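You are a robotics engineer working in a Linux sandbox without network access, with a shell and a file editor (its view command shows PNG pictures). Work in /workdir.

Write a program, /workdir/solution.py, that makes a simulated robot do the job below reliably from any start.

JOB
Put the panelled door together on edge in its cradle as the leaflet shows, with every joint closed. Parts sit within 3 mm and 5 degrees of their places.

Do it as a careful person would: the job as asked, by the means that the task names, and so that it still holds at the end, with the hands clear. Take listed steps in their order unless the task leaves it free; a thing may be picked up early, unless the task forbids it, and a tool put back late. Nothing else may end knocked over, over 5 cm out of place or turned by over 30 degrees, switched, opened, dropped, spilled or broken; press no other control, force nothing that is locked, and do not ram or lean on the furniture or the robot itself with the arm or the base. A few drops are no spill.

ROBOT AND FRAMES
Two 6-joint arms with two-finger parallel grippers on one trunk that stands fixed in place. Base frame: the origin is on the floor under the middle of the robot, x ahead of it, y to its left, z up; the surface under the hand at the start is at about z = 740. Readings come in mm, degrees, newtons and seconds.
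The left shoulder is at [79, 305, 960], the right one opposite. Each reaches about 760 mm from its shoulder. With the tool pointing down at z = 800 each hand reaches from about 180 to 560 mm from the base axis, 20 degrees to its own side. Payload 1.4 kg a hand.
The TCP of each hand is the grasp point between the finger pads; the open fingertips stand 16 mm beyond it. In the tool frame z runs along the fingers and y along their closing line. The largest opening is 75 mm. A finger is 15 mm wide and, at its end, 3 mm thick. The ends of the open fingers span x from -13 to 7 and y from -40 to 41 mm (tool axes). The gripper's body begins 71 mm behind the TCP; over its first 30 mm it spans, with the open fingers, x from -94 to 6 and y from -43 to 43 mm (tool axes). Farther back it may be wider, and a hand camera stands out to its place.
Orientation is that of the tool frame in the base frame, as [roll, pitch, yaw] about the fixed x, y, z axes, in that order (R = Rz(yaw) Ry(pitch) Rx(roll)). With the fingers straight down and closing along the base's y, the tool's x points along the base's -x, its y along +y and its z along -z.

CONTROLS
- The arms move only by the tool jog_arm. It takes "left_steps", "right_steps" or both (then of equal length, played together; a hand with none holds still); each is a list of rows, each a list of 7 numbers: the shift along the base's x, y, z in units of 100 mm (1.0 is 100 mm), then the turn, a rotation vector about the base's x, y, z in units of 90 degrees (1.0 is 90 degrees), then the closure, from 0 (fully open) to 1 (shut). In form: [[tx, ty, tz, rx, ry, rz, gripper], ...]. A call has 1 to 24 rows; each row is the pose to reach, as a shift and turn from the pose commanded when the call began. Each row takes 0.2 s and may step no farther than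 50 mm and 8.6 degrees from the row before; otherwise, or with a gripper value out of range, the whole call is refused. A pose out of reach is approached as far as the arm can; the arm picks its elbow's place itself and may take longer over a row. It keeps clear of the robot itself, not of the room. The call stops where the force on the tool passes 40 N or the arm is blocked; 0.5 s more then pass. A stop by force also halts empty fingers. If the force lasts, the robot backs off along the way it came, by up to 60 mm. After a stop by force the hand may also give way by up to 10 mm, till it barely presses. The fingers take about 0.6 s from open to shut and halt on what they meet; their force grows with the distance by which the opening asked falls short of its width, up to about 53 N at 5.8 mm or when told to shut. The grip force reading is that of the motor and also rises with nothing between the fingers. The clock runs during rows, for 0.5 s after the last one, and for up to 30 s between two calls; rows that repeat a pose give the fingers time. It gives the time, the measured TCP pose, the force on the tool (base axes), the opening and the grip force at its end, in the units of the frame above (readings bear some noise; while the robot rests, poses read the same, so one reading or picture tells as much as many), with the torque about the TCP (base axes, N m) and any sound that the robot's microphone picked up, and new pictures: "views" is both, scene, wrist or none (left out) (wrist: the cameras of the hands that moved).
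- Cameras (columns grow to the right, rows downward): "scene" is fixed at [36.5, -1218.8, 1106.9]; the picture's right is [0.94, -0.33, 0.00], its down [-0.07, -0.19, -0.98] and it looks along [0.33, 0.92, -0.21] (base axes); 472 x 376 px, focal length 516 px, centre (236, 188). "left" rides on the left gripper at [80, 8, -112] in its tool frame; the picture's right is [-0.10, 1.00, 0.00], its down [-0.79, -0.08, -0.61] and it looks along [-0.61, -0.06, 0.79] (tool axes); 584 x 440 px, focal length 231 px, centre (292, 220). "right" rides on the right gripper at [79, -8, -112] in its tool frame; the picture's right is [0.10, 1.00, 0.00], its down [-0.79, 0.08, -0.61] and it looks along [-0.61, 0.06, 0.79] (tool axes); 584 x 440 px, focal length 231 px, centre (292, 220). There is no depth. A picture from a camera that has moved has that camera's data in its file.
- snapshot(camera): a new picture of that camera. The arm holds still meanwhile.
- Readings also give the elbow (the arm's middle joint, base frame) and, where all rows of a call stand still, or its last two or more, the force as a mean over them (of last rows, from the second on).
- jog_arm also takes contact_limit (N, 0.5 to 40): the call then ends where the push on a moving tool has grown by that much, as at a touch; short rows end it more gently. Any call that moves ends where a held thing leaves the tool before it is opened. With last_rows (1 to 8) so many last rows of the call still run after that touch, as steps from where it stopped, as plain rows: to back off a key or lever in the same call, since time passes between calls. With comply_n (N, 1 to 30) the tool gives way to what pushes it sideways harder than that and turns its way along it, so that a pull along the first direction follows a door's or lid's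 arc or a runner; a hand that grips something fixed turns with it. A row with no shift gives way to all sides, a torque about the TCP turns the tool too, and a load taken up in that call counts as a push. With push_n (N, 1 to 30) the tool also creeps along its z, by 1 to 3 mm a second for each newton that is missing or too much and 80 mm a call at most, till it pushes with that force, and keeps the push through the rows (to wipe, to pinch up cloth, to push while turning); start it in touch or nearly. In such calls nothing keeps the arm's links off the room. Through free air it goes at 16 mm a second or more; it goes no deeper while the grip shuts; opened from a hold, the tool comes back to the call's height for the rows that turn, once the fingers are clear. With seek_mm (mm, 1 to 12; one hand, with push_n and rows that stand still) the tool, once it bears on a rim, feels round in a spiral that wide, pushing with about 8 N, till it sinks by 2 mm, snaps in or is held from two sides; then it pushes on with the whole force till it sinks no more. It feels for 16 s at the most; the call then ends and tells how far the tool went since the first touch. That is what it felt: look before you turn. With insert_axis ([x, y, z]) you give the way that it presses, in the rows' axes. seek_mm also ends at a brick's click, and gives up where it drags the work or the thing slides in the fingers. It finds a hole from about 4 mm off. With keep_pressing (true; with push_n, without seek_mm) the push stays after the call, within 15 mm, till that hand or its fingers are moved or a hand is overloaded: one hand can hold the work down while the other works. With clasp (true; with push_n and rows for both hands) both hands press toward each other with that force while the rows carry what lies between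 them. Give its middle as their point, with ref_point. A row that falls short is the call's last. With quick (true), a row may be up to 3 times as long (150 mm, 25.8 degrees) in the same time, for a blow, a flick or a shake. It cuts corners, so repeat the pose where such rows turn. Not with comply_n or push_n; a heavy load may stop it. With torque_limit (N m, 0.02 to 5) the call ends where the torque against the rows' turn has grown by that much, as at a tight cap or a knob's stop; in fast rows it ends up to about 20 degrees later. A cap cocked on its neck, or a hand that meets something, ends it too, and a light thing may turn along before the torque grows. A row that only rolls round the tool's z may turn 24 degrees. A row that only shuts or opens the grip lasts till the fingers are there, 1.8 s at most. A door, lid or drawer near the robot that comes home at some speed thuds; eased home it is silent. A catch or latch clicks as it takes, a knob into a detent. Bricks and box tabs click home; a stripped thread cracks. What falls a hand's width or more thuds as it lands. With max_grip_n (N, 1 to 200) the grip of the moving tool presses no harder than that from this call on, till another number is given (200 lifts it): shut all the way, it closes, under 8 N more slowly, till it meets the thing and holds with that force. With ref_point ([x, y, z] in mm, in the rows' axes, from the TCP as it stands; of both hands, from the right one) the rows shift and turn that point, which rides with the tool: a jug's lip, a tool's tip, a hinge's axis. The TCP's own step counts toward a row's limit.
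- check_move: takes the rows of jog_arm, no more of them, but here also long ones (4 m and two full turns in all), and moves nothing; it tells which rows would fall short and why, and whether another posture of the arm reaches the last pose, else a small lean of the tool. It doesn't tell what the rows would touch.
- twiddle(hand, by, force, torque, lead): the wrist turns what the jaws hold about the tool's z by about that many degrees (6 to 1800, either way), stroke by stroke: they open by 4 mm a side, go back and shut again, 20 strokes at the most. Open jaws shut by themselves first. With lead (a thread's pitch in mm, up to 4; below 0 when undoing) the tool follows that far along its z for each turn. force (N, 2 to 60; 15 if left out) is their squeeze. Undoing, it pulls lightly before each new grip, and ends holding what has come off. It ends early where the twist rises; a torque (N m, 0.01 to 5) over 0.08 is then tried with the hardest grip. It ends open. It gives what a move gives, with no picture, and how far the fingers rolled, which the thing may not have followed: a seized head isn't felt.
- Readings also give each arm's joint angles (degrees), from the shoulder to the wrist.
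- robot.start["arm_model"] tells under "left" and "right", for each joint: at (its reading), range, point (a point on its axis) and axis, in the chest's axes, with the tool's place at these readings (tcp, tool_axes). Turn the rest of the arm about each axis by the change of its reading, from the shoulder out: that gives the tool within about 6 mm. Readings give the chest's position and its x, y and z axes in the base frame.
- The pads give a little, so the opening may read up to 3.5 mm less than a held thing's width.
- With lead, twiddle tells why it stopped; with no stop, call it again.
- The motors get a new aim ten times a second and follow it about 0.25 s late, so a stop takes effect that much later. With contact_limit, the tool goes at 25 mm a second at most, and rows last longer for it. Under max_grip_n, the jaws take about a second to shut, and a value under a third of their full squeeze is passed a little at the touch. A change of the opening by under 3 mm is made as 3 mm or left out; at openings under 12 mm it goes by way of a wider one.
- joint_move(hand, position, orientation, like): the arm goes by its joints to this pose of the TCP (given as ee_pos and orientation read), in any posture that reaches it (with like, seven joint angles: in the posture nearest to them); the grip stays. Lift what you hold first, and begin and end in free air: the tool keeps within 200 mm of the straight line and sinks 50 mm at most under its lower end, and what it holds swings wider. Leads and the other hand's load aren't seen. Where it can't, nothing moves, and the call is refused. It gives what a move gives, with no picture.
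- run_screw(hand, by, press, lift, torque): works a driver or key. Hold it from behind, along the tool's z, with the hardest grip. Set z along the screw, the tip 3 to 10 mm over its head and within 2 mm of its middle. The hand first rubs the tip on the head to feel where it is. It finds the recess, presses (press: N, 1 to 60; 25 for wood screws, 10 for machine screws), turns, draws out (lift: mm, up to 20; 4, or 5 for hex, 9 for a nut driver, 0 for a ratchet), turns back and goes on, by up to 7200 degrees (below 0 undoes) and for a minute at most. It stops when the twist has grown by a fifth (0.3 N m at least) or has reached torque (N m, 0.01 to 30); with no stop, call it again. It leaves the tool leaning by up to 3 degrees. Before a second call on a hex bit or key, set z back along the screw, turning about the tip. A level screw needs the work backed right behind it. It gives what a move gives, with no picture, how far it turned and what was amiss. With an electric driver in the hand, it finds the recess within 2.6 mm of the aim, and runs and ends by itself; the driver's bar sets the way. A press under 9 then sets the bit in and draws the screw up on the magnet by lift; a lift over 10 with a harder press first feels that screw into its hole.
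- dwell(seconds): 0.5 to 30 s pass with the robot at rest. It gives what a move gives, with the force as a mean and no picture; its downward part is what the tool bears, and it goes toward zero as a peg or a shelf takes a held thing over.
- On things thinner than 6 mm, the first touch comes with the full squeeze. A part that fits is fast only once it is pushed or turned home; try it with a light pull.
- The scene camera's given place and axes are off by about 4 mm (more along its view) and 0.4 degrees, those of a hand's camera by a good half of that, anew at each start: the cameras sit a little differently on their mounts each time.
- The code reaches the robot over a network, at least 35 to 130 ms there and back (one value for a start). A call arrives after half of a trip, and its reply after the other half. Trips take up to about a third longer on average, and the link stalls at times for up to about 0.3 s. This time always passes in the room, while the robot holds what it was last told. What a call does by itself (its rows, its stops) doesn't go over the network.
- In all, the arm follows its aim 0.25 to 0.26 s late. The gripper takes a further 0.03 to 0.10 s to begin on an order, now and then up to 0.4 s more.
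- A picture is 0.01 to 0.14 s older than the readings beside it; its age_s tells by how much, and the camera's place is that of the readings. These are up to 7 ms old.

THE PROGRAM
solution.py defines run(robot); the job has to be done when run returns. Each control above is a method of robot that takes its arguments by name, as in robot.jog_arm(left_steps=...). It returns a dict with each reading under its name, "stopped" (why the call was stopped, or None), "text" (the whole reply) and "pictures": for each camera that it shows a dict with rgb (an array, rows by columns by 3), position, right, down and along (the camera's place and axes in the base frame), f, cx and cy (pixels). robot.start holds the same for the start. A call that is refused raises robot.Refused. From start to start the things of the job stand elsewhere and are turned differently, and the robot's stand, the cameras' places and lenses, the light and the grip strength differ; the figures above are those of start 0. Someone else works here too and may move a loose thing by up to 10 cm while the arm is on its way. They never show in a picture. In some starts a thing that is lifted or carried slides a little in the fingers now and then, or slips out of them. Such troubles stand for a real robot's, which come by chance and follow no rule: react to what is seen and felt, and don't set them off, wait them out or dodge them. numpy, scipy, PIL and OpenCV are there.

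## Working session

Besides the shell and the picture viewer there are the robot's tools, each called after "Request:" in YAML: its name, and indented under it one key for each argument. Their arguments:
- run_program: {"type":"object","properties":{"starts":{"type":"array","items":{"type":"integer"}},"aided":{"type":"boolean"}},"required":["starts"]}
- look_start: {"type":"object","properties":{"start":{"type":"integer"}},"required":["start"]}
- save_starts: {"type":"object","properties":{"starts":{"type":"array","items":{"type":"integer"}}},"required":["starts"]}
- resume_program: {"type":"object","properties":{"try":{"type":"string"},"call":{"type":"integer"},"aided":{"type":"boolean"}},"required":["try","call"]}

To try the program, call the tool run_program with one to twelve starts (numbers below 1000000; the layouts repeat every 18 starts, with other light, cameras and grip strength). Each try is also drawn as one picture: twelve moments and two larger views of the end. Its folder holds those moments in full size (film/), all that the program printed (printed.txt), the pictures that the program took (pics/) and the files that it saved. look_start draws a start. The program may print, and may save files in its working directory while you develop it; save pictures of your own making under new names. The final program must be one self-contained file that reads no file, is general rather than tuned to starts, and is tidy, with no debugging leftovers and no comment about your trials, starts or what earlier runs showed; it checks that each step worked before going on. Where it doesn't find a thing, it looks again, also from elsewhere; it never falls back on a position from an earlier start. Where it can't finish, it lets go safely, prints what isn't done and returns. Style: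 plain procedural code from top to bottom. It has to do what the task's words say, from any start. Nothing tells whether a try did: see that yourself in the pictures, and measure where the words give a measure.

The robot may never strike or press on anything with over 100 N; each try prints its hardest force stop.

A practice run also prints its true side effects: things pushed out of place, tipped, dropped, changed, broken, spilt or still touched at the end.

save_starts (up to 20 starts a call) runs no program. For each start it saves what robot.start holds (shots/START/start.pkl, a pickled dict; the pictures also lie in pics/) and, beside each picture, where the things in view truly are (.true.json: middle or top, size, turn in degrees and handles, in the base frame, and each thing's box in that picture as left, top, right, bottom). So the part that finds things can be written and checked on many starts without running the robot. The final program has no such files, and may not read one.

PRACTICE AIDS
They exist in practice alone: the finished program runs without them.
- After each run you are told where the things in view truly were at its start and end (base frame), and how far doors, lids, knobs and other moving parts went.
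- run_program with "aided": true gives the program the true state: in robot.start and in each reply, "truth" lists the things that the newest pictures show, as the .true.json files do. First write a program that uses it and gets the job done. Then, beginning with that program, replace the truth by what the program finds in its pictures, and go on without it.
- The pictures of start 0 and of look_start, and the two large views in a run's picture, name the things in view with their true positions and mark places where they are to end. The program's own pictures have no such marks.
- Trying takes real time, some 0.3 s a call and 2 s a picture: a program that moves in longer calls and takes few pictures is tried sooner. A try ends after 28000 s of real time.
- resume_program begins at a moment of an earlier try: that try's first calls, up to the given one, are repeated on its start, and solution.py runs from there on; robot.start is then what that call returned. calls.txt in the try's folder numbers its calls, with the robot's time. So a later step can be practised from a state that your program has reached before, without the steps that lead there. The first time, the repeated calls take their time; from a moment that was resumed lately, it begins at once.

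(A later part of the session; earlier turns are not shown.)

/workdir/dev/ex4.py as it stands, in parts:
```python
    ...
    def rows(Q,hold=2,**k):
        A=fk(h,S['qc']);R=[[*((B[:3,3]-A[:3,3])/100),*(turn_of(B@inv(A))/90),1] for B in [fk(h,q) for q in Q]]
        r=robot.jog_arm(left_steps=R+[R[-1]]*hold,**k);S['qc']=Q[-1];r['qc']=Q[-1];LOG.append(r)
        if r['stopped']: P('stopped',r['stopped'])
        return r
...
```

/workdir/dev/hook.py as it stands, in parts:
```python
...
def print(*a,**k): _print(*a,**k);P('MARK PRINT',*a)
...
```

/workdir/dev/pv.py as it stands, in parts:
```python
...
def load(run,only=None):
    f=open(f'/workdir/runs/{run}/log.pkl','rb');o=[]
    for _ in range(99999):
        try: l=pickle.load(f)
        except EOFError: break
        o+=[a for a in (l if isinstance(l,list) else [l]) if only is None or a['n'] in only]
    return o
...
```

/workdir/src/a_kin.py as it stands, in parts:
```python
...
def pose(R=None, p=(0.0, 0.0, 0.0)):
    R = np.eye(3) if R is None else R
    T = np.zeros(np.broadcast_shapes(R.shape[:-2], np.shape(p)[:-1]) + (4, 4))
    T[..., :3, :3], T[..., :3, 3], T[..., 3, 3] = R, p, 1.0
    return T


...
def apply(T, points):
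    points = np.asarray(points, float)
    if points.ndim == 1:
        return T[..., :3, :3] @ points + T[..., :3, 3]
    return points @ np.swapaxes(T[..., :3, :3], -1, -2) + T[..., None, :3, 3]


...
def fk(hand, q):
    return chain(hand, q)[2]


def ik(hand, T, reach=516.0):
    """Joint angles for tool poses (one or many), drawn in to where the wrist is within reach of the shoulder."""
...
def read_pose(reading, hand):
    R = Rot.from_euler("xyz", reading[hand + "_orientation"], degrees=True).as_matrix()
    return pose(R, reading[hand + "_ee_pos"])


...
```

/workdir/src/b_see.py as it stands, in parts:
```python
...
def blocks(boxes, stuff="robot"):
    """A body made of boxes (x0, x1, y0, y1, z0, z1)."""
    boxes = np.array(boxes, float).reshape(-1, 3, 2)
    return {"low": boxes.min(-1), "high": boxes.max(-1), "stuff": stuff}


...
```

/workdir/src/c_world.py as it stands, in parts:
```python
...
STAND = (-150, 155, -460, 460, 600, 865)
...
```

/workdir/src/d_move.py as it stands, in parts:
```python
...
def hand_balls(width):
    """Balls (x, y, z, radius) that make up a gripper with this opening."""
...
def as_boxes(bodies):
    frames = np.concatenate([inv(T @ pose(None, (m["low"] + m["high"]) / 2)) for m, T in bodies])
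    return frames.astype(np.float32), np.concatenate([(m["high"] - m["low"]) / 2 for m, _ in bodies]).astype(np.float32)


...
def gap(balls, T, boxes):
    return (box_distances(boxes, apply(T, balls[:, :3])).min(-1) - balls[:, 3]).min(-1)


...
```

```bash
cd /workdir && grep 'CHECK' runs/044_start143/out.txt | sed -n '1,12p;40,44p' | cut -c1-520; grep -l 'CHECK' runs/04[04]*/out.txt | xargs grep -c CHECK; cat dev/hook.py | head -80
```

```text
[159] CHECK right hand would fall short: row 4, 5, 10, 11 (row 4: the arm would meet the robot's body; short by 8.0 mm and 1.0 degrees; another posture of the arm
[159] CHECK right hand would fall short: row 4, 10 (row 4: the arm would meet the robot's body; short by 12.0 mm and 4.0 degrees; another posture of the arm reach
[219] CHECK left hand would fall short: row 3, 4, 5, 9, 10, 11 (row 3: the arm would meet the robot's body; short by 11.0 mm and 3.0 degrees; another posture of t
[219] CHECK left hand would fall short: row 4, 10 (row 4: the arm would meet the robot's body; short by 9.0 mm and 2.0 degrees; another posture of the arm reaches
[284] CHECK left hand would fall short: row 4, 5, 6, 10, 11, 12 (row 4: the arm would meet the robot's body; short by 15.0 mm and 4.0 degrees; no clear posture re
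[285] CHECK left hand would fall short: row 1, 2, 3 (row 1: the arm would meet the robot's body; short by 12.0 mm and 1.0 degrees; no clear posture reaches the la
[285] CHECK left hand would fall short: row 1, 2, 3 (row 1: the arm would meet the robot's body; short by 9.0 mm and 1.0 degrees; no clear posture reaches the las
[285] CHECK left hand would fall short: row 1, 2, 3 (row 1: the arm would meet the robot's body; short by 7.0 mm and 1.0 degrees; no clear posture reaches the las
[285] CHECK left hand would fall short: row 1, 2, 3 (row 1: the arm would meet the robot's body; short by 4.0 mm and 1.0 degrees; no clear posture reaches the las
[290] CHECK left hand would fall short: row 1, 2, 3, 4, 5, 6 (row 1: the arm would meet the robot's body; short by 26.0 mm and 6.0 degrees; no clear posture reach
[290] CHECK left hand would fall short: row 1, 2, 3, 4, 5, 6, 7, 8, 9, 10, 11, 12, 13, 14, 15, 16, 17, 18, 19, 20, 21, 22, 23 (row 1: the arm would meet the robot
[290] CHECK left hand would fall short: row 1, 2, 3, 4, 5, 6, 7, 8, 9, 10, 11, 12, 13, 14, 15, 16, 17, 18, 19, 20, 21, 22, 23 (row 1: the arm would meet the robot
[418] CHECK left hand would fall short: row 1, 2, 3, 4, 5, 6, 7, 8, 9, 10, 11, 12, 13, 14, 15, 16, 17, 18, 19 (row 1: the arm would meet the robot's body; short b
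[423] CHECK left hand would fall short: row 1, 2, 3, 4, 5, 6, 7, 8, 9, 10, 11, 12, 13, 14, 15, 16, 17, 18, 19 (row 1: the arm would meet the robot's body; short b
[423] CHECK left hand would fall short: row 1, 2, 3 (row 1: the arm would meet the robot's body; short by 26.0 mm and 6.0 degrees; no clear posture reaches the la
[424] CHECK left hand would fall short: row 1, 2, 3, 4, 5, 6, 7, 8, 9, 10, 11, 12, 13, 14, 15, 16, 17, 18, 19, 20, 21, 22 (row 1: the arm would meet the robot's b
[425] CHECK left hand would fall short: row 1, 2, 3, 4, 5, 6, 7, 8, 9, 10, 11, 12, 13, 14, 15, 16, 17, 18, 19 (row 1: the arm would meet the robot's body; short b
runs/040_start121/out.txt:4
runs/040_start123/out.txt:1
runs/040_start125/out.txt:5
runs/040_start127/out.txt:1
runs/044_start139/out.txt:2
runs/044_start143/out.txt:57


import pickle as _pickle, copy as _copy, traceback as _tb
np.set_printoptions(precision=2,suppress=True,linewidth=200)
_LOG=[];_G=SimpleNamespace(out=None,calls=0,checks=0,t=0,cpu0=0,S=None)
def P(*a):
    if _G.out is None: _G.out=open('out.txt','w')
    _print(f'[{_G.calls}]',*a,file=_G.out,flush=True)
def _dump(S):
    d={k:v for k,v in vars(S).items() if k!='robot'}
    return _pickle.dumps(d)
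class _Spy:
    def __init__(s,r): s.r=r;s.start=r.start;s.Refused=r.Refused
    def __getattr__(s,n):
        f=getattr(s.r,n)
        if n=='check_move':
            def c(**k):
                r=f(**k);_G.checks+=1
                if 'short' in r['text']: P('CHECK',r['text'][:150])
                return r
            return c
        def g(**k):
            st=_dump(_G.S) if _G.S is not None else None
            r=f(**k);_G.calls+=1;_G.t=r.get('t',_G.t)
            if st is not None and not r.get('pictures'): st=_pickle.dumps({a:b for a,b in _pickle.loads(st).items() if a!='P'})
            if len(_LOG)>0: _pickle.dump(_LOG.pop(),_G.log)
            if n!='snapshot': _G.last=r
            _LOG.append(dict(n=_G.calls,name=n,args=k,reply=r,S=st))
            if r.get('stopped'): P('STOPPED',r['stopped'])
            return r
        return g
def _mark(S,tag):
    P('MARK',tag,f't={_G.t} cpu={_time.process_time()-_G.cpu0:.0f} real={_time.monotonic()-_G.t0:.0f} checks={_G.checks}')
    open(f'state_{_G.calls}.pkl','wb').write(_dump(S))
_run0=run;_new0=new_state
def new_state(robot):
    if _STATE is not None: _G.calls=_STATE[0];_G.S=SimpleNamespace(robot=robot,**_pickle.loads(_STATE[1]))
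    else: _G.S=_new0(robot)
    return _G.S
def run(robot):
    _watchdog(2400);_G.log=open('log.pkl','wb');_G.cpu0=_time.process_time();_G.t0=_time.monotonic();_G.verbose=0
    try: _run0(_Spy(robot))
    except BaseException as e:
        P(_tb.format_exc());print('EXC',repr(e)[:200])
    _mark(_G.S,'end')
    _pickle.dump(_LOG.pop(),_G.log);_G.log.close()
    _sig.alarm(0)
_look0=look
def look(S,hand):
    v=_look0(S,hand)
    P('look',hand,' '.join(f"{n[:3]}{n[-3:]}:{a}/{b:.2f}" for n,(a,b) in v['seen'].items()),'LOST '+','.join(v['lost']) if v['lost'] else '')
    _LOG[-1]['after']=_dump(S)
    return v
_refit0=refit
def refit(S,view,name,*a):
    T=where(S,name);b=view['seen'].get(name);_refit0(S,view,name,*a)
    if view['seen'].get(name) is not b: P('REFIT',name,'%.2f>%.2f'%(b[1] if b else 0,view['seen'][name][1]),(inv(T)@where(S,name))[:3,3].round(1),turn_of(inv(T)@where(S,name)).round(1))
_move0=move
def move(S,hand,Q):
    _move0(S,hand,Q);a=S.arms[hand]
    if getattr(_G,'verbose',1): P('move',hand,len(Q),'err',Q[-1]-a.q,'sag',a.sag)
def rel(S,name,point=(0,0,0)):
    T=inv(seat(S,name))@where(S,name)
    return "d=%.1f %.1f %.1f t=%.1f %.1f %.1f"%(*(apply(T,point)-point),*turn_of(T))
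def force(S,h):
    r=_G.last
    return "F=%.0f %.0f %.0f w=%.1f"%(*(r.get(h+"_mean force") or r[h+"_force"]),r[h+"_width"])
def desc(o,goal=pose()):
    if not o: return '----NONE----'
    c=o.cost;hs=o.hand[0]
    while o.then: o=o.then;hs+=o.hand[0]
    g=inv(o.flip)@o.grasp;T=goal@g;z=T[:3,2]
    return f"{hs} c{c:.1f} p{g[1,3]:.0f},{g[2,3]:.0f} dir{np.degrees(np.arctan2(z[1],z[0])):.0f}/{np.degrees(np.arccos(-z[2])):.0f}{'u' if T[2,0]>.01 else ''} h{o.height:.0f}"
def _wrap(n,after):
    f=globals()[n]
    def g(S,*a,**k):
        r=f(S,*a,**k);after(S,r,*a,**k);return r
    globals()[n]=g
def _held(S): return ' | '.join(rel(S,a.holds,foot_of(a.holds))+' '+force(S,h) for h,a in S.arms.items() if a.holds)
_wrap('place',lambda S,r,*a,**k:P('place',_held(S)))
```

```bash
cd /workdir && python3 dev/pv.py 044_start143 283,287,288,292,296,302 3 1.0; cat dev/rp.py
```

```text
# rp.py RUN a b : replies
exec(open('/workdir/dev/pv.py').read().split("if __name__")[0])
for l in load(sys.argv[1],range(int(sys.argv[2]),int(sys.argv[3])+1)):
    r=l['reply'];h=[h for h in HANDS if h+'_steps' in l['args']]
    if not h: print(l['n'],l['name'],l['args'].get('camera'));continue
    h=h[0];S=SimpleNamespace(**pickle.loads(l['S']));take=ik(h,read_pose(r,h));S.arms[h].q=take;T=hand_pose(S,h)
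    rows=np.array(l['args'][h+'_steps'])
    print(l['n'],h,len(rows),'cl %.2f'%rows[-1,6],'tcp',T[:3,3].round(1),'z',T[:3,2].round(2),'F',r.get(h+'_mean force') or r[h+'_force'],'w',r[h+'_width'],r[h+'_finger_force'],r['stopped'],r['text'].split('\n')[0][:60] if len(sys.argv)>4 else '')
```

View /workdir/runs/044_start143/film.png

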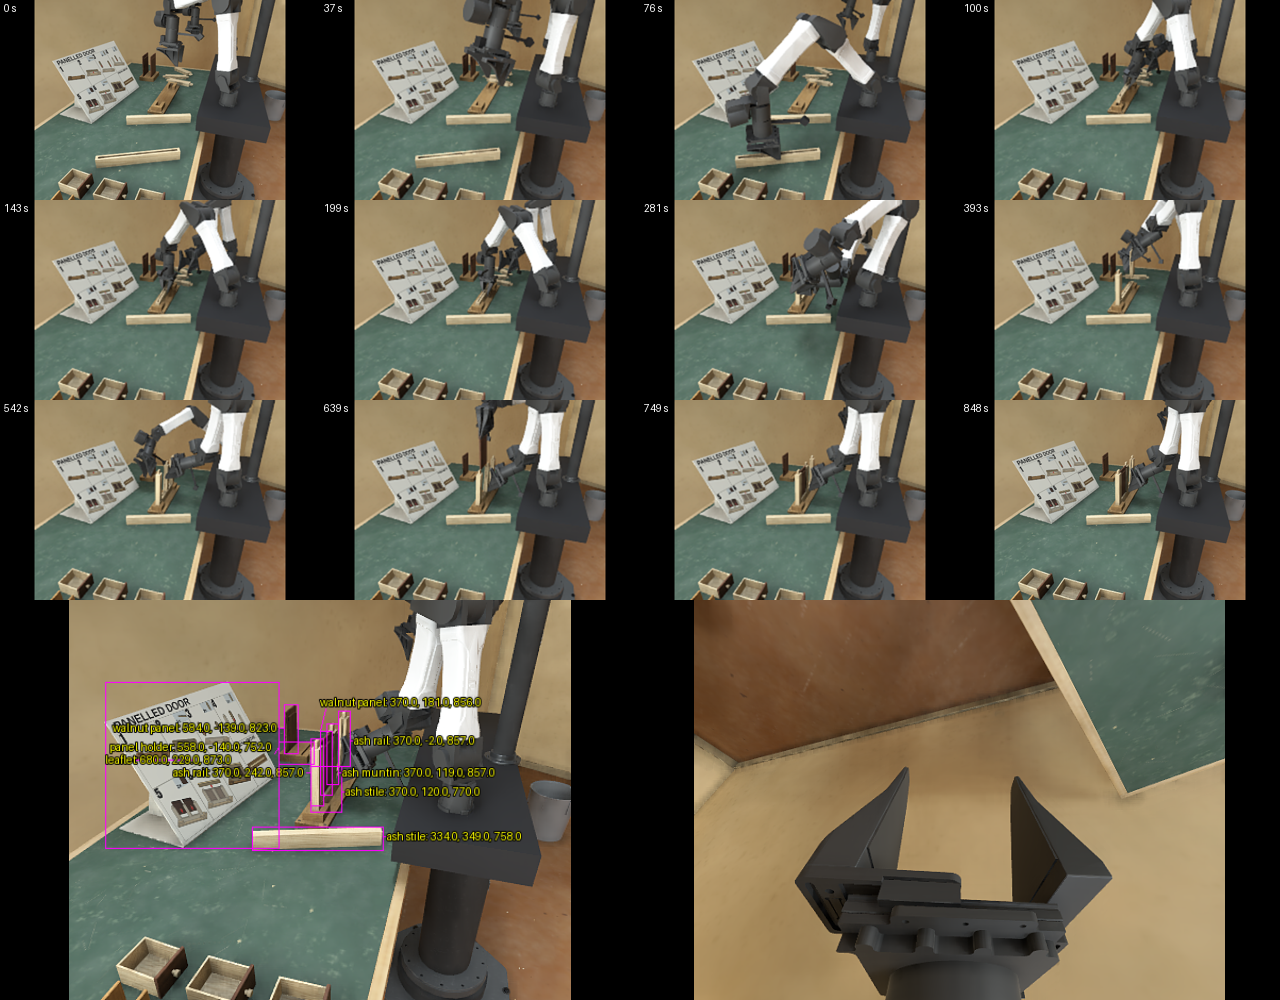

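```bash
cd /workdir && cat > dev/t73.py <<'E'
exec(open('/workdir/dev/pv.py').read().split("if __name__")[0])
run,a,b,h=sys.argv[1],int(sys.argv[2]),int(sys.argv[3]),sys.argv[4]
for l in load(run,range(a,b+1)):
    r=l['reply']
    S=SimpleNamespace(**pickle.loads(l['S']));arm=S.arms[h]
    if h+'_ee_pos' not in r: print(l['n'],l['name']);continue
    q=ik(h,read_pose(r,h));T=fk(h,q)
    st=as_boxes([(blocks([STAND]),pose())])
    B=hand_balls(0)
    print(l['n'],l['name'],[k for k in l['args'] if 'steps' in k],'q',q.round(1),'aim before',arm.aim.round(1),'tcp',T[:3,3].round(0),'z',T[:3,2].round(2),'x',T[:3,0].round(2),'stand gap q %.1f aim %.1f'%(gap(B,T,st),gap(B,fk(h,arm.aim),st)),'cam',apply(T,(88,0,-123)).round(0),'F',r[h+'_force'])
    if len(sys.argv)>5: print('    ',r['text'].split('\n')[0][:300])
E
python3 dev/t73.py 044_start143 280 295 left t; python3 dev/t73.py 044_start143 217 221 left;  python3 dev/t73.py 044_start143 157 161 right
```

```text
280 jog_arm ['left_steps'] q [ 46.9   3.9 158.3 -44.8 130.9  20.4] aim before [ 46.2   4.5 158.4 -44.8 130.3  20.3] tcp [361. 120. 875.] z [ 0.94 -0.04 -0.35] x [-0.35 -0.01 -0.94] stand gap q 36.5 aim 36.6 cam [216. 124. 836.] F [2.1, -3.1, -0.5]
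     t: 538.2
281 jog_arm ['left_steps'] q [ 47.5   5.7 158.7 -45.4 130.9  21. ] aim before [ 46.9   4.1 159.2 -43.1 130.2  20. ] tcp [357. 119. 865.] z [ 0.93 -0.05 -0.37] x [-0.37 -0.   -0.93] stand gap q 31.3 aim 28.2 cam [210. 125. 828.] F [4.2, -1.6, 2.3]
     t: 541.7
282 snapshot
283 snapshot
284 jog_arm ['left_steps'] q [ 46.8   6.8 157.7 -44.4 130.   21.4] aim before [ 47.8   6.8 160.2 -40.  130.3  20.2] tcp [360. 119. 860.] z [ 0.92 -0.04 -0.38] x [-0.38  0.   -0.92] stand gap q 33.6 aim 9.7 cam [213. 124. 826.] F [-5.3, 2.1, 7.9]
     t: 545.4
285 jog_arm ['left_steps'] q [ 46.5   6.7 156.7 -41.8 130.   22. ] aim before [ 46.3   8.3 157.  -39.6 128.2  22.2] tcp [360. 120. 859.] z [ 0.92 -0.03 -0.4 ] x [-0.4   0.01 -0.92] stand gap q 33.6 aim 23.5 cam [213. 124. 827.] F [-3.8, 2.9, 11.2]
     t: 548.1
286 jog_arm ['left_steps'] q [ 46.4   6.7 157.4 -43.3 129.7  22. ] aim before [ 46.5   6.7 156.7 -41.8 130.   22. ] tcp [361. 120. 860.] z [ 0.92 -0.04 -0.39] x [-0.39 -0.   -0.92] stand gap q 34.0 aim 33.6 cam [213. 125. 827.] F [-1.8, -1.9, 11.4]
     t: 549.7
287 snapshot
288 snapshot
289 jog_arm ['left_steps'] q [ 46.4   6.6 157.3 -43.  129.7  22. ] aim before [ 46.1   7.  157.6 -44.3 129.4  22.4] tcp [360. 120. 859.] z [ 0.92 -0.04 -0.4 ] x [-0.4  -0.   -0.92] stand gap q 33.6 aim 35.3 cam [213. 125. 827.] F [-1.2, -0.9, 9.4]
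     t: 551.3
290 jog_arm ['left_steps'] q [ 46.3   8.3 158.9 -34.3 126.7  22.1] aim before [ 46.4   6.8 157.1 -44.2 129.8  22. ] tcp [331. 141. 818.] z [ 0.84 -0.01 -0.55] x [-0.54  0.13 -0.83] stand gap q 1.6 aim 36.8 cam [181. 153. 812.] F [0.3, -0.7, 2.4]
     t: 552.8
291 jog_arm ['left_steps'] q [ 46.2   8.4 159.  -33.9 126.7  22.1] aim before [ 46.4   6.8 157.1 -44.2 129.8  22. ] tcp [330. 143. 816.] z [ 0.83 -0.01 -0.55] x [-0.55  0.13 -0.83] stand gap q 0.3 aim 36.8 cam [179. 155. 811.] F [0.7, 0.0, -0.1]
     t: 561.5
292 snapshot
293 jog_arm ['right_steps'] q [ 46.2   8.5 159.  -34.  126.7  22.1] aim before [ 46.4   6.8 157.1 -44.2 129.8  22. ] tcp [330. 143. 816.] z [ 0.83 -0.01 -0.55] x [-0.55  0.13 -0.83] stand gap q 0.2 aim 36.8 cam [179. 156. 811.] F [0.2, 0.5, 1.6]
     t: 565.1
294 jog_arm ['right_steps'] q [ 46.2   8.4 159.  -33.8 126.6  22.1] aim before [ 46.4   6.8 157.1 -44.2 129.8  22. ] tcp [330. 143. 816.] z [ 0.83 -0.01 -0.55] x [-0.55  0.13 -0.83] stand gap q 0.2 aim 36.8 cam [179. 156. 811.] F [-0.2, 0.0, 1.9]
     t: 566.5
295 jog_arm ['right_steps'] q [ 46.2   8.4 159.  -33.8 126.6  22.1] aim before [ 46.4   6.8 157.1 -44.2 129.8  22. ] tcp [330. 143. 816.] z [ 0.83 -0.01 -0.55] x [-0.55  0.13 -0.83] stand gap q 0.1 aim 36.8 cam [179. 156. 811.] F [-0.4, -0.1, 1.1]
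     t: 568.1
217 snapshot
218 snapshot
219 jog_arm ['left_steps'] q [ 56.2  18.3 117.7   9.1 129.5  43.9] aim before [ 55.9  18.9 117.9  14.  126.3  43.1] tcp [360.  -1. 876.] z [ 0.77 -0.01 -0.63] x [-0.63 -0.02 -0.77] stand gap q 34.2 aim 20.7 cam [209.  -1. 886.] F [0.1, 0.3, 5.4]
220 jog_arm ['left_steps'] q [ 56.4  18.3 118.1   8.5 129.7  43.6] aim before [ 56.3  19.9 119.6   9.4 128.2  43.2] tcp [359.  -1. 875.] z [ 0.78 -0.02 -0.63] x [-0.63 -0.01 -0.78] stand gap q 32.8 aim 20.3 cam [208.  -0. 884.] F [-0.6, -1.0, 11.1]
221 jog_arm ['left_steps'] q [ 56.1  18.3 117.9   8.5 129.8  43.6] aim before [ 56.4  20.8 120.4  11.3 127.2  43.3] tcp [362.  -0. 876.] z [ 0.78 -0.01 -0.63] x [-0.63 -0.02 -0.78] stand gap q 35.0 aim 10.8 cam [211.  -0. 885.] F [-0.1, -0.7, 6.4]
157 snapshot
158 snapshot
159 jog_arm ['right_steps'] q [ 74.6  67.9  57.5   0.5 158.7  32.2] aim before [ 74.7  69.7  58.7   5.8 156.7  31.1] tcp [362. 243. 844.] z [ 0.98  0.04 -0.21] x [-0.21 -0.04 -0.98] stand gap q 31.0 aim 10.6 cam [223. 236. 785.] F [-0.9, -3.7, 3.7]
160 jog_arm ['right_steps'] q [ 74.7  68.6  56.9  -0.3 159.1  31.1] aim before [ 74.9  70.6  58.1   1.3 158.4  31.1] tcp [361. 245. 843.] z [ 0.98  0.04 -0.21] x [-0.2  -0.05 -0.98] stand gap q 28.4 aim 10.1 cam [223. 236. 782.] F [-0.9, -6.2, 7.5]
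161 jog_arm ['right_steps'] q [ 74.7  68.3  57.6  -1.2 159.9  31.4] aim before [ 74.9  71.9  58.8   3.  156.9  31.2] tcp [362. 243. 845.] z [ 0.98  0.02 -0.2 ] x [-0.19 -0.03 -0.98] stand gap q 29.0 aim 2.2 cam [225. 237. 783.] F [0.7, 4.1, 4.0]
```

```bash
cd /workdir && cat > dev/t74.py <<'E'
exec(open('/workdir/dev/pv.py').read().split("if __name__")[0])
run,a,b=sys.argv[1],int(sys.argv[2]),int(sys.argv[3])
for l in load(run,range(a,b+1)):
    r=l['reply']
    if l['name']!='jog_arm': continue
    k=[k for k in l['args'] if 'steps' in k][0];rows=np.array(l['args'][k])
    print(l['n'],k,len(rows),'last',rows[-1].round(3))
    print('    ',' | '.join(t for t in r['text'].split('\n') if not t.startswith(('left_','right_','chest','t:')))[:700])
E
python3 dev/t74.py 044_start143 281 291; cat > dev/t75.py <<'E'
exec(open('/workdir/dev/pv.py').read().split("if __name__")[0])
import glob,os
for d in sorted(glob.glob('/workdir/runs/'+sys.argv[1])):
    run=os.path.basename(d)
    if not os.path.exists(d+'/calls.txt'): continue
    for l in load(run):
        r=l['reply']
        if l['name']=='jog_arm' and ('out of reach' in r['text'] or r['stopped']):
            print(run,l['n'],' | '.join(t for t in r['text'].split('\n') if not t.startswith(('left_','right_','chest','t:')))[:300])
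E
timeout 500 python3 dev/t75.py '044*'
```

```text
281 left_steps 14 last [-0.16  0.1  -0.27  0.06  0.05 -0.01  1.  ]
     left joints allow a turn about the tool's z of: [130.0, -100.0]
284 left_steps 6 last [ 0.14 -0.12  0.04 -0.04  0.    0.01  1.  ]
     left joints allow a turn about the tool's z of: [140.0, -90.0]
285 left_steps 14 last [-0.2   0.16 -0.27  0.05  0.07 -0.01  1.  ]
     left hand out of reach, approached as far as the arm can: row 10 (row 10: the arm would meet the robot's body; short by 5.0 mm and 1.0 degrees) | left joints allow a turn about the tool's z of: [110.0, 0.0]
286 left_steps 3 last [ 0.01  0.    0.01 -0.02 -0.01  0.    1.  ]
     left joints allow a turn about the tool's z of: [110.0, -100.0]
289 left_steps 2 last [ 0.01 -0.02  0.03  0.   -0.01 -0.    1.  ]
     left joints allow a turn about the tool's z of: [110.0, -100.0]
290 left_steps 3 last [0.   0.   0.   0.   0.   0.   0.39]
     left joints allow a turn about the tool's z of: [110.0, -100.0]
291 left_steps 3 last [0.  0.  0.  0.  0.  0.  0.2]
     left joints allow a turn about the tool's z of: [110.0, -100.0]
044_start134 245 left joints allow a turn about the tool's z of: [110.0, -130.0] | stops so far: 1 | stopped in row 17 (left hand): the arm was blocked; the commanded pose is now the measured one
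044_start134 279 left joints allow a turn about the tool's z of: [110.0, -120.0] | stops so far: 2 | stopped in row 16 (left hand): the arm was blocked; the commanded pose is now the measured one
044_start134 283 left joints allow a turn about the tool's z of: [100.0, -130.0] | stops so far: 3 | stopped in row 10 (left hand): the arm was blocked; the commanded pose is now the measured one
044_start134 296 left joints allow a turn about the tool's z of: [100.0, -130.0] | stops so far: 4 | stopped in row 16 (left hand): the arm was blocked; the commanded pose is now the measured one
044_start136 158 right joints allow a turn about the tool's z of: [150.0, -90.0] | stopped in row 7 (right hand): the held thing left the tool; the commanded pose is now the measured one
044_start137 255 right joints allow a turn about the tool's z of: [50.0, -190.0] | stopped in row 1 (right hand): the held thing left the tool; the commanded pose is now the measured one
044_start140 240 right joints allow a turn about the tool's z of: [160.0, -70.0] | stopped in row 1 (right hand): the held thing left the tool; the commanded pose is now the measured one
044_start140 301 right joints allow a turn about the tool's z of: [20.0, -90.0] | stopped in row 5 (right hand): the held thing left the tool; the commanded pose is now the measured one
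044_start143 285 left hand out of reach, approached as far as the arm can: row 10 (row 10: the arm would meet the robot's body; short by 5.0 mm and 1.0 degrees) | left joints allow a turn about the tool's z of: [110.0, 0.0]
```

```bash
cd /workdir && awk '/checked 4/{f=1} f' runs/044_start140/out.txt | cut -c1-190 | grep -vE 'REFIT' | head -70; python3 dev/rp.py 044_start140 286 302 | cut -c1-200
```

```text
[226] MARK checked 4 0.2/0.2 t=444.8 cpu=49 real=361 checks=136
[229] MARK sorted t=457.7 cpu=49 real=365 checks=139
[229] plan first panel ----NONE----
[229] plan first panel r c4.5 p10,66 dir89/75 h60
[229] plan second panel r c4.3 p0,52 dir89/80 h36
[229] plan first panel rl c11.2 p-40,52 dir-90/60 h36
[229] plan second panel ----NONE----
[229] plan first panel ----NONE----
[229] plan second panel ----NONE----
[229] plan first panel ----NONE----
[229] plan second panel ----NONE----
[229] plan first panel ----NONE----
[229] plan second panel ----NONE----
[229] plan first panel lr c9.1 p0,52 dir90/95 h60
[229] plan second panel ----NONE----
[232] look right cradle:146/0.70 topile:32/0.54 botile:58/0.50 holder:15/0.54 firnel:112/0.53 secnel:80/0.58 firail:78/0.58 muntin:105/0.60 secail:101/0.59 
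[235] look right cradle:130/0.69 topile:34/0.58 botile:66/0.50 holder:14/0.68 firnel:124/0.52 secnel:85/0.52 firail:84/0.56 muntin:112/0.60 secail:115/0.54 
[240] STOPPED stopped in row 1 (right hand): the held thing left the tool; the commanded pose is now the measured one
[248] look right cradle:27/0.72 firail:4/0.60 
[250] look right cradle:60/0.63 
[252] look right cradle:56/0.71 botile:1/0.72 
[258] look left cradle:130/0.77 topile:58/0.79 botile:105/0.74 firail:67/0.56 muntin:102/0.70 secail:10/0.67 
[260] look left cradle:170/0.75 topile:85/0.68 botile:115/0.74 firail:68/0.56 muntin:96/0.68 secail:107/0.66 
[262] look left cradle:159/0.78 topile:35/0.83 botile:146/0.74 firail:129/0.53 muntin:118/0.60 secail:109/0.62 
[264] look left cradle:88/0.87 topile:125/0.80 botile:50/0.77 muntin:66/0.55 secail:1/0.01 
[267] look right cradle:94/0.77 botile:55/0.64 muntin:6/0.44 secail:61/0.38 
[269] look right cradle:116/0.78 botile:91/0.66 firail:1/0.58 muntin:103/0.52 secail:71/0.38 
[271] look right cradle:194/0.70 topile:49/0.77 botile:114/0.66 firail:103/0.53 muntin:107/0.45 secail:81/0.36 
[273] look right cradle:96/0.74 topile:92/0.68 botile:54/0.60 firail:83/0.53 muntin:14/0.30 secail:24/0.47 
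[274] MARK turn first panel -20.55203022792193
[274] MARK sorted t=555.6 cpu=71 real=470 checks=160
[274] plan first panel r c4.5 p10,66 dir89/75 h60
[278] look right cradle:107/0.70 topile:42/0.61 botile:78/0.54 firnel:10/0.54 secnel:116/0.53 firail:89/0.57 muntin:121/0.62 secail:106/0.50 
[281] look right cradle:97/0.71 topile:53/0.58 botile:80/0.60 firnel:51/0.45 secnel:128/0.55 firail:94/0.59 muntin:129/0.62 secail:91/0.51 
[287] hold first panel right True F=6 -1 1 w=5.4
[293] MARK PRINT Trying again: something is in the way of the right hand.
[293] TRACE settle:839 < free_panel:1729 < fetch:1943 < run:2332
[297] look left cradle:27/0.46 topile:104/0.89 
[300] look right cradle:53/0.70 topile:59/0.57 botile:76/0.64 firnel:23/0.48 secnel:122/0.51 firail:104/0.58 muntin:153/0.62 secail:58/0.44 
[300] plan first panel r c3.2 p11,68 dir89/75 h60
[300] MARK fetched first panel t=597.6 cpu=75 real=496 checks=179
[301] STOPPED stopped in row 5 (right hand): the held thing left the tool; the commanded pose is now the measured one
[301] MARK PRINT Trying again: the first panel has slipped out of the right hand.
[301] TRACE notice_drop:745 < send:764 < move:788 < move:2423 < move:2500 < travel:809 < bring:2024 < put_in:2233 < run:2336
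[305] look left cradle:27/0.53 topile:104/0.85 
[310] look right topile:58/0.67 firail:76/0.53 
[315] look right cradle:43/0.81 botile:40/0.50 secnel:42/0.58 muntin:26/0.40 secail:125/0.43 LOST holder
[317] look right cradle:30/0.85 
[320] look right cradle:59/0.78 topile:18/0.60 firail:2/0.16 
[322] look right cradle:89/0.70 botile:30/0.47 firail:1/0.00 muntin:18/0.43 
[322] best first panel 4 [ 597. -100.  759.] [-0.98  0.02  0.21] q0.37
[325] look right cradle:26/0.63 
[328] look right cradle:152/0.65 topile:4/0.94 botile:86/0.56 muntin:51/0.61 secail:73/0.33 
[328] best first panel 6 [ 598. -101.  759.] [-0.98  0.02  0.21] q0.40
[328] MARK tracked first panel True [ 598. -101.  759.] [-0.98  0.02  0.21] 
[330] look right cradle:141/0.74 topile:10/0.23 botile:56/0.53 firnel:57/0.34 secail:27/0.30 
[332] look right cradle:13/0.68 firnel:74/0.31 
[332] MARK sorted t=674.5 cpu=91 real=559 checks=197
[332] plan first panel ----NONE----
[332] MARK scooped first panel False None [ 598. -102.  757.]
[332] MARK dragged first panel False [ 598. -102.  757.]
[332] plan first panel ----NONE----
[332] plan first panel ----NONE----
[332] plan first panel ----NONE----
[332] plan first panel ----NONE----
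[332] plan first panel ----NONE----
[332] plan first panel ----NONE----
[332] MARK PRINT Trying again: no hand can bring the first panel to its place.
[332] TRACE turn_round:1709 < fetch:1934 < run:2332
[336] look left cradle:26/0.51 topile:105/0.97 
286 right 3 cl 0.61 tcp [ 655.3 -167.1  889.9] z [ 0.31  0.92 -0.26] F [3.44, -0.17, 0.04] w 29.3 0.0 None 
287 right 3 cl 1.00 tcp [ 654.3 -166.1  891.3] z [ 0.3   0.92 -0.25] F [5.73, -0.81, 1.02] w 5.4 55.9 None 
288 right 8 cl 1.00 tcp [ 655.7 -169.6  907.2] z [ 0.29  0.92 -0.27] F [-3.08, 0.86, -0.63] w 5.0 56.2 None 
289 right 5 cl 1.00 tcp [ 657.1 -167.7  909.3] z [ 0.29  0.92 -0.27] F [5.22, -0.07, 0.16] w 5.0 56.1 None 
290 right 5 cl 1.00 tcp [ 656.4 -167.6  912.2] z [ 0.29  0.92 -0.26] F [11.51, -0.9, -1.26] w 5.0 55.2 None 
291 right 5 cl 1.00 tcp [ 655.7 -167.7  914.5] z [ 0.29  0.92 -0.27] F [-1.55, 1.43, -4.53] w 5.0 56.4 None 
292 right 4 cl 1.00 tcp [ 656.2 -168.   916.7] z [ 0.29  0.92 -0.26] F [1.88, 0.34, -3.26] w 5.0 56.0 None 
293 right 4 cl 1.00 tcp [ 656.3 -167.8  917.5] z [ 0.29  0.92 -0.26] F [-2.35, 1.15, -3.93] w 5.0 56.3 None 
294 left 2 cl 0.33 tcp [ 235.4  488.5 1020.2] z [ 0.17  0.2  -0.97] F [0.7, -0.4, -0.7] w 50.6 0.0 None 
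295 left 3 cl 0.14 tcp [ 235.5  488.5 1020.2] z [ 0.17  0.2  -0.97] F [0.31, -0.37, -0.53] w 64.5 0.0 None 
296 left 3 cl 0.14 tcp [ 235.4  488.6 1020.2] z [ 0.17  0.2  -0.97] F [1.46, 0.59, 0.88] w 64.5 0.0 None 
297 snapshot left
298 right 2 cl 1.00 tcp [ 656.5 -167.1  919. ] z [ 0.29  0.92 -0.26] F [5.5, -0.4, -0.7] w 5.0 55.9 None 
299 right 6 cl 1.00 tcp [ 652.3 -174.3  922.8] z [ 0.29  0.92 -0.27] F [0.18, 1.32, -4.72] w 5.0 55.9 None 
300 snapshot right
301 right 22 cl 1.00 tcp [ 672.5 -109.6 1032.9] z [ 0.47  0.82 -0.33] F [0.7, 0.7, 0.0] w 0.0 39.5 stopped in row 5 (right hand): the held thing left the tool; the commanded pose is now the measured o
302 left 2 cl 0.14 tcp [ 235.1  488.8 1020.2] z [ 0.17  0.2  -0.97] F [0.1, -0.1, -1.4] w 64.5 0.1 None 
```

View /workdir/runs/044_start140/film.png

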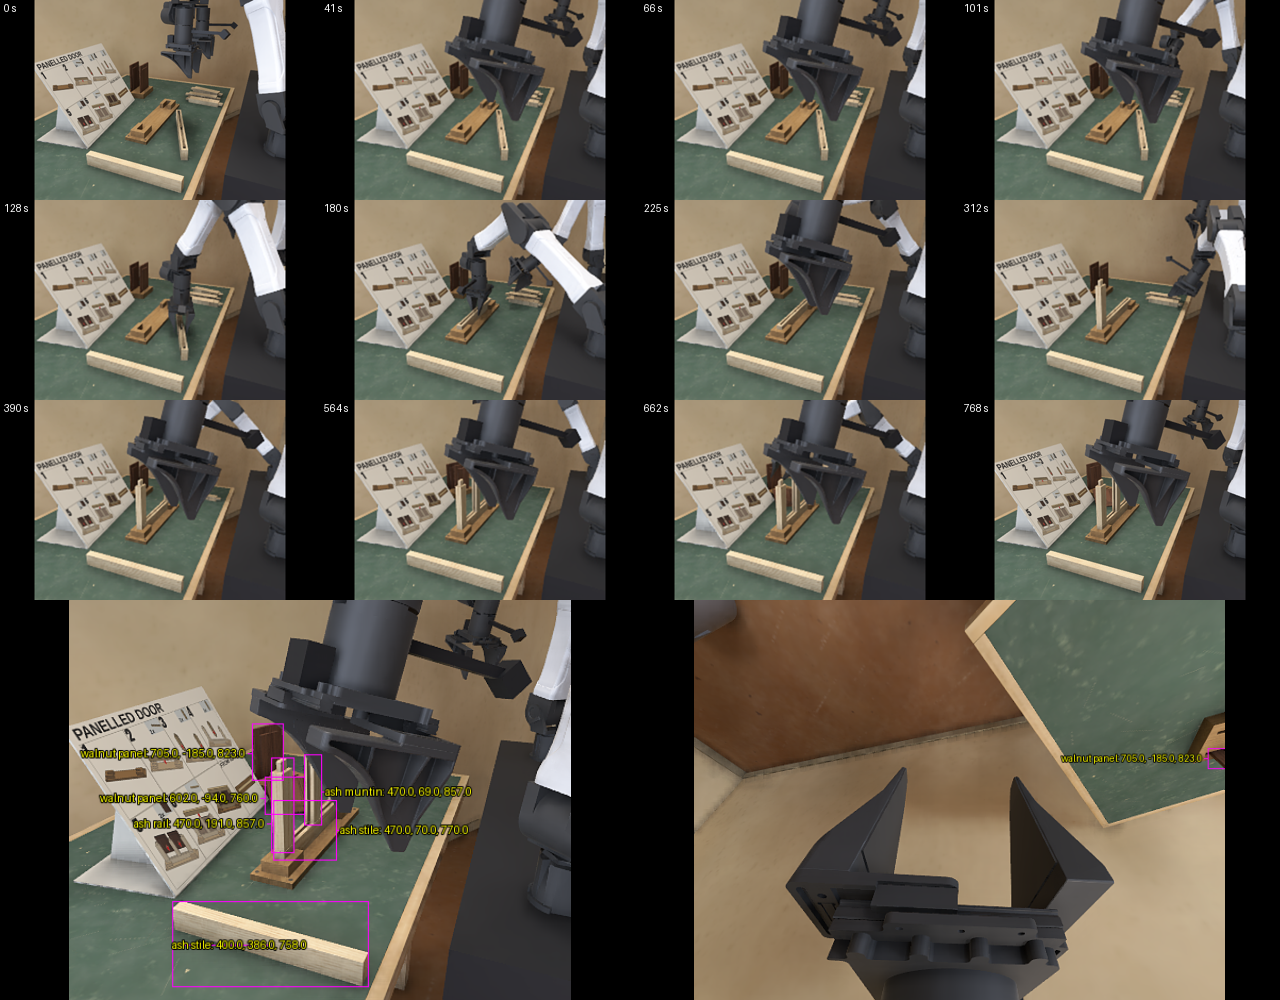

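```bash
cd /workdir && python3 dev/pv.py 044_start140 281,300,315,320,328,330 3 1.1; python3 dev/t73.py 044_start140 287 301 right | cut -c1-170
```

```text
287 jog_arm ['right_steps'] q [  0.2  61.4  56.6  12.3  22.8 -35.4] aim before [  0.4  61.2  57.4  13.   23.  -35.3] tcp [ 656. -154.  893.] z [ 0.29  0.92 -0.25] x [-0.1
288 jog_arm ['right_steps'] q [ -0.2  63.   48.2  21.8  22.6 -35.3] aim before [  0.4  61.2  57.4  13.   23.  -35.3] tcp [ 659. -158.  911.] z [ 0.28  0.92 -0.26] x [-0.1
289 jog_arm ['right_steps'] q [ -0.2  62.9  48.3  21.7  22.6 -35.2] aim before [ -0.3  61.   47.1  22.8  21.9 -34.7] tcp [ 659. -158.  911.] z [ 0.28  0.92 -0.26] x [-0.1
290 jog_arm ['right_steps'] q [ -0.2  62.2  49.2  21.   22.6 -34.9] aim before [ -0.5  60.7  49.1  20.8  21.8 -34.5] tcp [ 659. -158.  914.] z [ 0.29  0.92 -0.26] x [-0.1
291 jog_arm ['right_steps'] q [ -0.2  62.1  48.6  22.1  22.6 -35.2] aim before [ -0.5  60.2  49.2  20.7  21.8 -34.4] tcp [ 658. -159.  917.] z [ 0.29  0.92 -0.26] x [-0.1
292 jog_arm ['right_steps'] q [ -0.3  62.   48.4  22.1  22.5 -35.1] aim before [ -0.5  59.9  47.4  22.1  21.7 -34.4] tcp [ 659. -159.  919.] z [ 0.29  0.92 -0.26] x [-0.1
293 jog_arm ['right_steps'] q [ -0.2  61.8  48.6  21.9  22.6 -34.9] aim before [ -0.5  59.6  47.3  20.5  21.6 -34.3] tcp [ 659. -159.  920.] z [ 0.29  0.92 -0.26] x [-0.1
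294 jog_arm ['left_steps'] q [ -0.2  61.8  48.5  21.9  22.5 -34.8] aim before [ -0.5  59.4  47.3  20.2  21.5 -34.2] tcp [ 659. -159.  921.] z [ 0.29  0.92 -0.26] x [-0.16
295 jog_arm ['left_steps'] q [ -0.3  62.   48.2  22.1  22.5 -34.9] aim before [ -0.5  59.4  47.3  20.2  21.5 -34.2] tcp [ 659. -159.  921.] z [ 0.29  0.92 -0.26] x [-0.16
296 jog_arm ['left_steps'] q [ -0.3  62.   48.   22.3  22.5 -34.9] aim before [ -0.5  59.4  47.3  20.2  21.5 -34.2] tcp [ 659. -159.  922.] z [ 0.29  0.92 -0.26] x [-0.16
297 snapshot
298 jog_arm ['right_steps'] q [ -0.2  61.8  48.5  21.9  22.6 -34.7] aim before [ -0.5  59.4  47.3  20.2  21.5 -34.2] tcp [ 659. -158.  921.] z [ 0.29  0.92 -0.26] x [-0.1
299 jog_arm ['right_steps'] q [ -0.8  61.   48.2  24.9  22.5 -36.1] aim before [ -0.2  60.7  47.6  21.6  22.1 -34.6] tcp [ 655. -164.  926.] z [ 0.29  0.92 -0.27] x [-0.1
300 snapshot
301 jog_arm ['right_steps'] q [  8.   53.9  38.2  26.8  39.3 -26.9] aim before [ -1.2  58.6  46.9  27.   21.  -36.2] tcp [ 669.  -97. 1038.] z [ 0.44  0.84 -0.31] x [-0.0
```

View /workdir/dev/s.png

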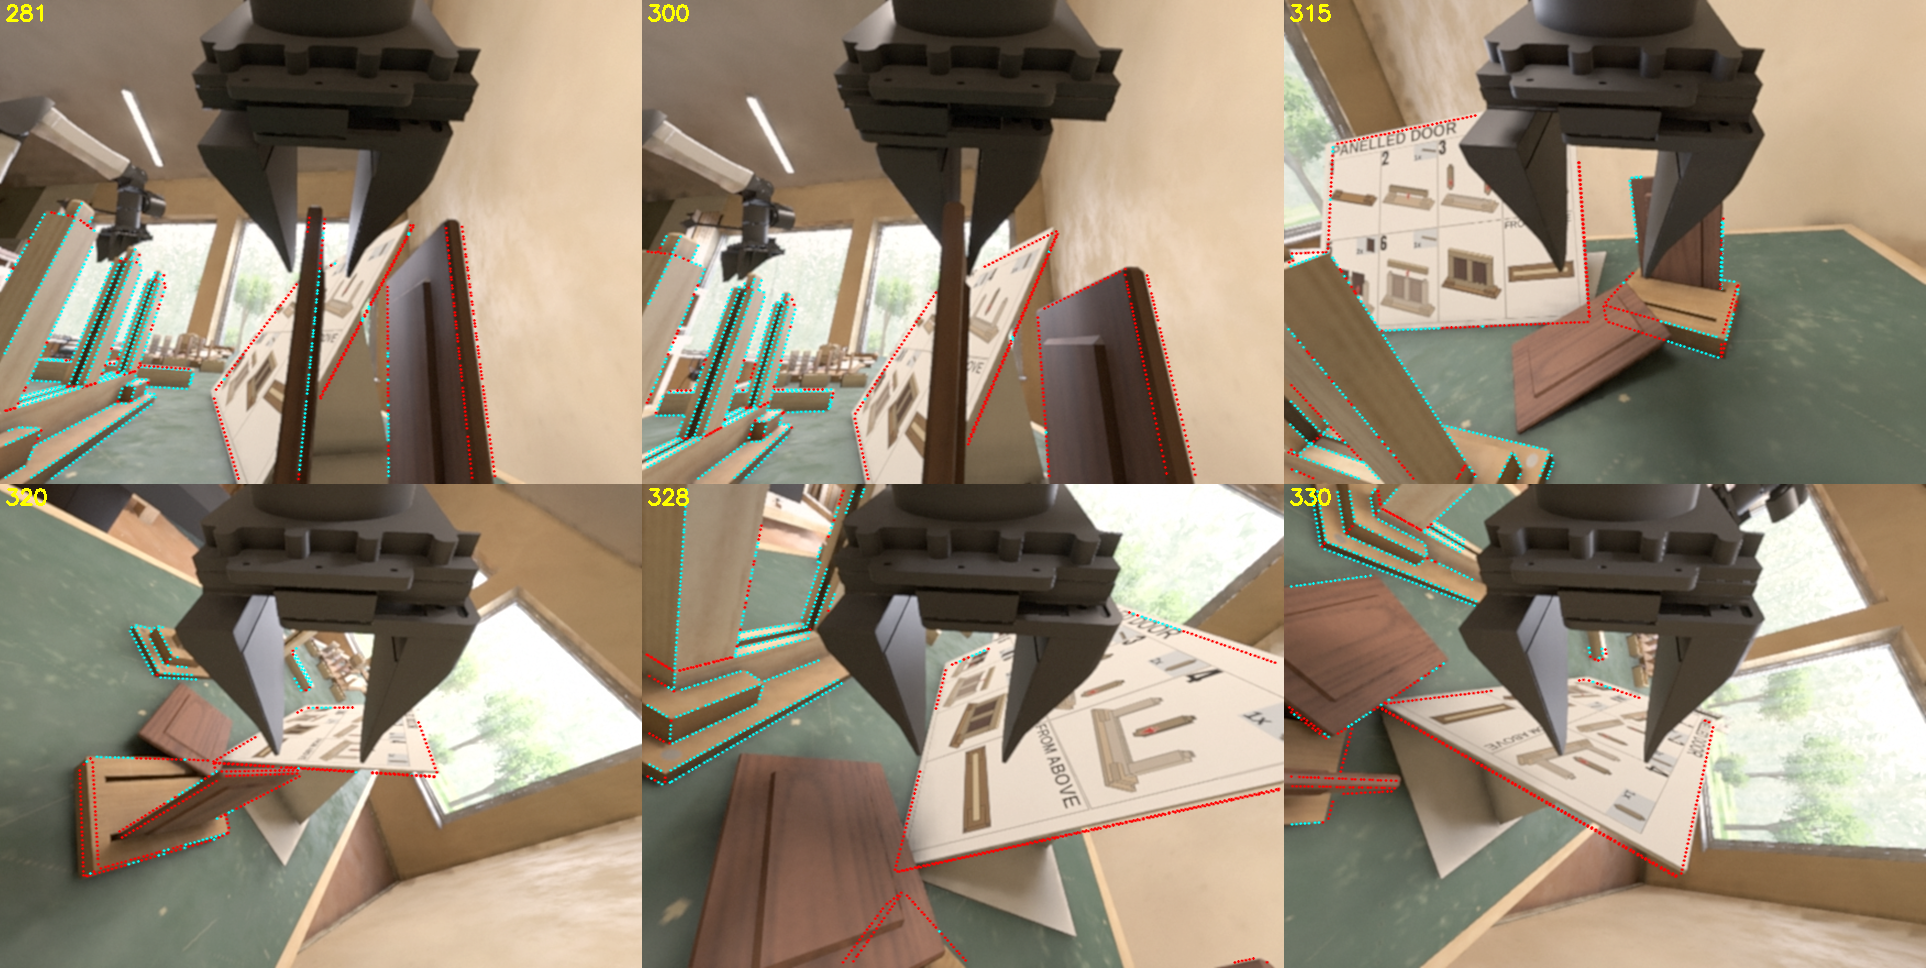

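```bash
cd /workdir && for d in $(ls runs | grep -E '^0(2[0-9]|3[0-9]|4[04])_'); do a=$(head -c 300 runs/$d/calls.txt | grep -ci aided); echo "$d $(grep -c DROP runs/$d/out.txt 2>/dev/null) $(grep -h 'slipped' runs/$d/printed.txt | sed 's/Trying again: the //; s/ has slipped out of the//' | tr '\n' ';') => $(tail -1 runs/$d/printed.txt | cut -c1-40)"; done | awk '$2==0' | cut -c1-150 | awk '{print}' | grep -c . ; for d in $(ls runs | grep -E '^0(2[0-9]|3[0-9]|4[04])_'); do echo "$d $(grep -c DROP runs/$d/out.txt 2>/dev/null) $(grep -h 'slipped' runs/$d/printed.txt | sed 's/Trying again: the //; s/ has slipped out of the//' | tr '\n' ';') => $(tail -1 runs/$d/printed.txt | cut -c1-40)"; done | awk '$2==0' | grep 'hand' | cut -c1-150; cat dev/t67.py
```

```text
84
024_start31 0  => EXC NoWay("the left hand can't reach the
026_start19 0  => EXC NoWay("the left hand can't reach the
026_start31 0  => EXC NoWay("the left hand can't reach the
032_start45 0 first rail right hand.;top stile left hand.; => The door is together.
032_start47 0 second panel right hand.; => Not in place: second panel, top stile.
036_start60 0 bottom stile left hand.; => Not in place: bottom stile, first rail, 
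037_start110 0 second rail right hand.; => Not in place: second rail, muntin, first
037_start113 0 muntin right hand.; => The door is together.
037_start114 0 bottom stile left hand.; => Not in place: bottom stile, first rail, 
037_start116 0 second panel right hand.; => Not in place: second panel, top stile.
037_start118 0 bottom stile left hand.;second rail right hand.; => The door is together.
037_start119 0 bottom stile right hand.;muntin right hand.; => Not in place: muntin, first panel, secon
038_start0 0  => Trying again the right hand can't reach 
040_start127 0 bottom stile left hand.; => The door is together.
044_start136 0 second rail right hand.; => The door is together.
044_start140 0 first panel right hand.; => Not in place: first panel, second panel,
# scoop feasibility benchmark: t67.py [drag]
exec(open('/workdir/dev/base.py').read())
import re
cv2.setNumThreads(1)
def cases(n=8):
    for s in range(120,132):
        c=re.search(r'\[(\d+)\] MARK checked 4',open(f'/workdir/runs/040_start{s}/out.txt').read())[1]
        S0=SimpleNamespace(**pickle.load(open(f'/workdir/runs/040_start{s}/state_{c}.pkl','rb')));rng=np.random.default_rng(s);name='first panel';k=0
        S0.in_holder=S0.in_holder-{name};S0.fallen={name};boxes=obstacles(S0,skip=name)
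        while k<n:
            a=rng.random();p=(a*where(S0,'holder')[:2,3]+(1-a)*seat(S0,name)[:2,3])+rng.normal(size=2)*(70,50)
            T=pose(rot(rng.uniform(0,180)*EZ)@rot(90*EY),(*p,745.5))
            if gap(part_balls(name,T),pose(None,8*EZ),boxes)<1 or p[0]<230: continue
            S=fork(S0);define(S,name,T,.1);k+=1
            yield s,S,name
if __name__=='__main__':
    res=[];t=time.time()
    for i,(s,S,name) in enumerate(cases()):
        if len(sys.argv)>2 and i%2!=int(sys.argv[2]): continue
        T=where(S,name);ok=any(scoops(S,name));d=None
        if not ok and 'drag' in sys.argv: d=next(drag_ways(S,name,T[:3,3]+5.5*EZ),None)
        res.append((ok,d is not None))
        if not ok: print(i,s,T[:2,3].round(0),'rel',(T[:2,3]-where(S,'cradle')[:2,3]).round(0),'long dir',T[:2,2].round(1),'drag',None if d is None else d[2][:2].round(0),flush=True)
    print('direct %.2f drag %.2f'%tuple(np.mean(res,0)),len(res),time.time()-t)
```

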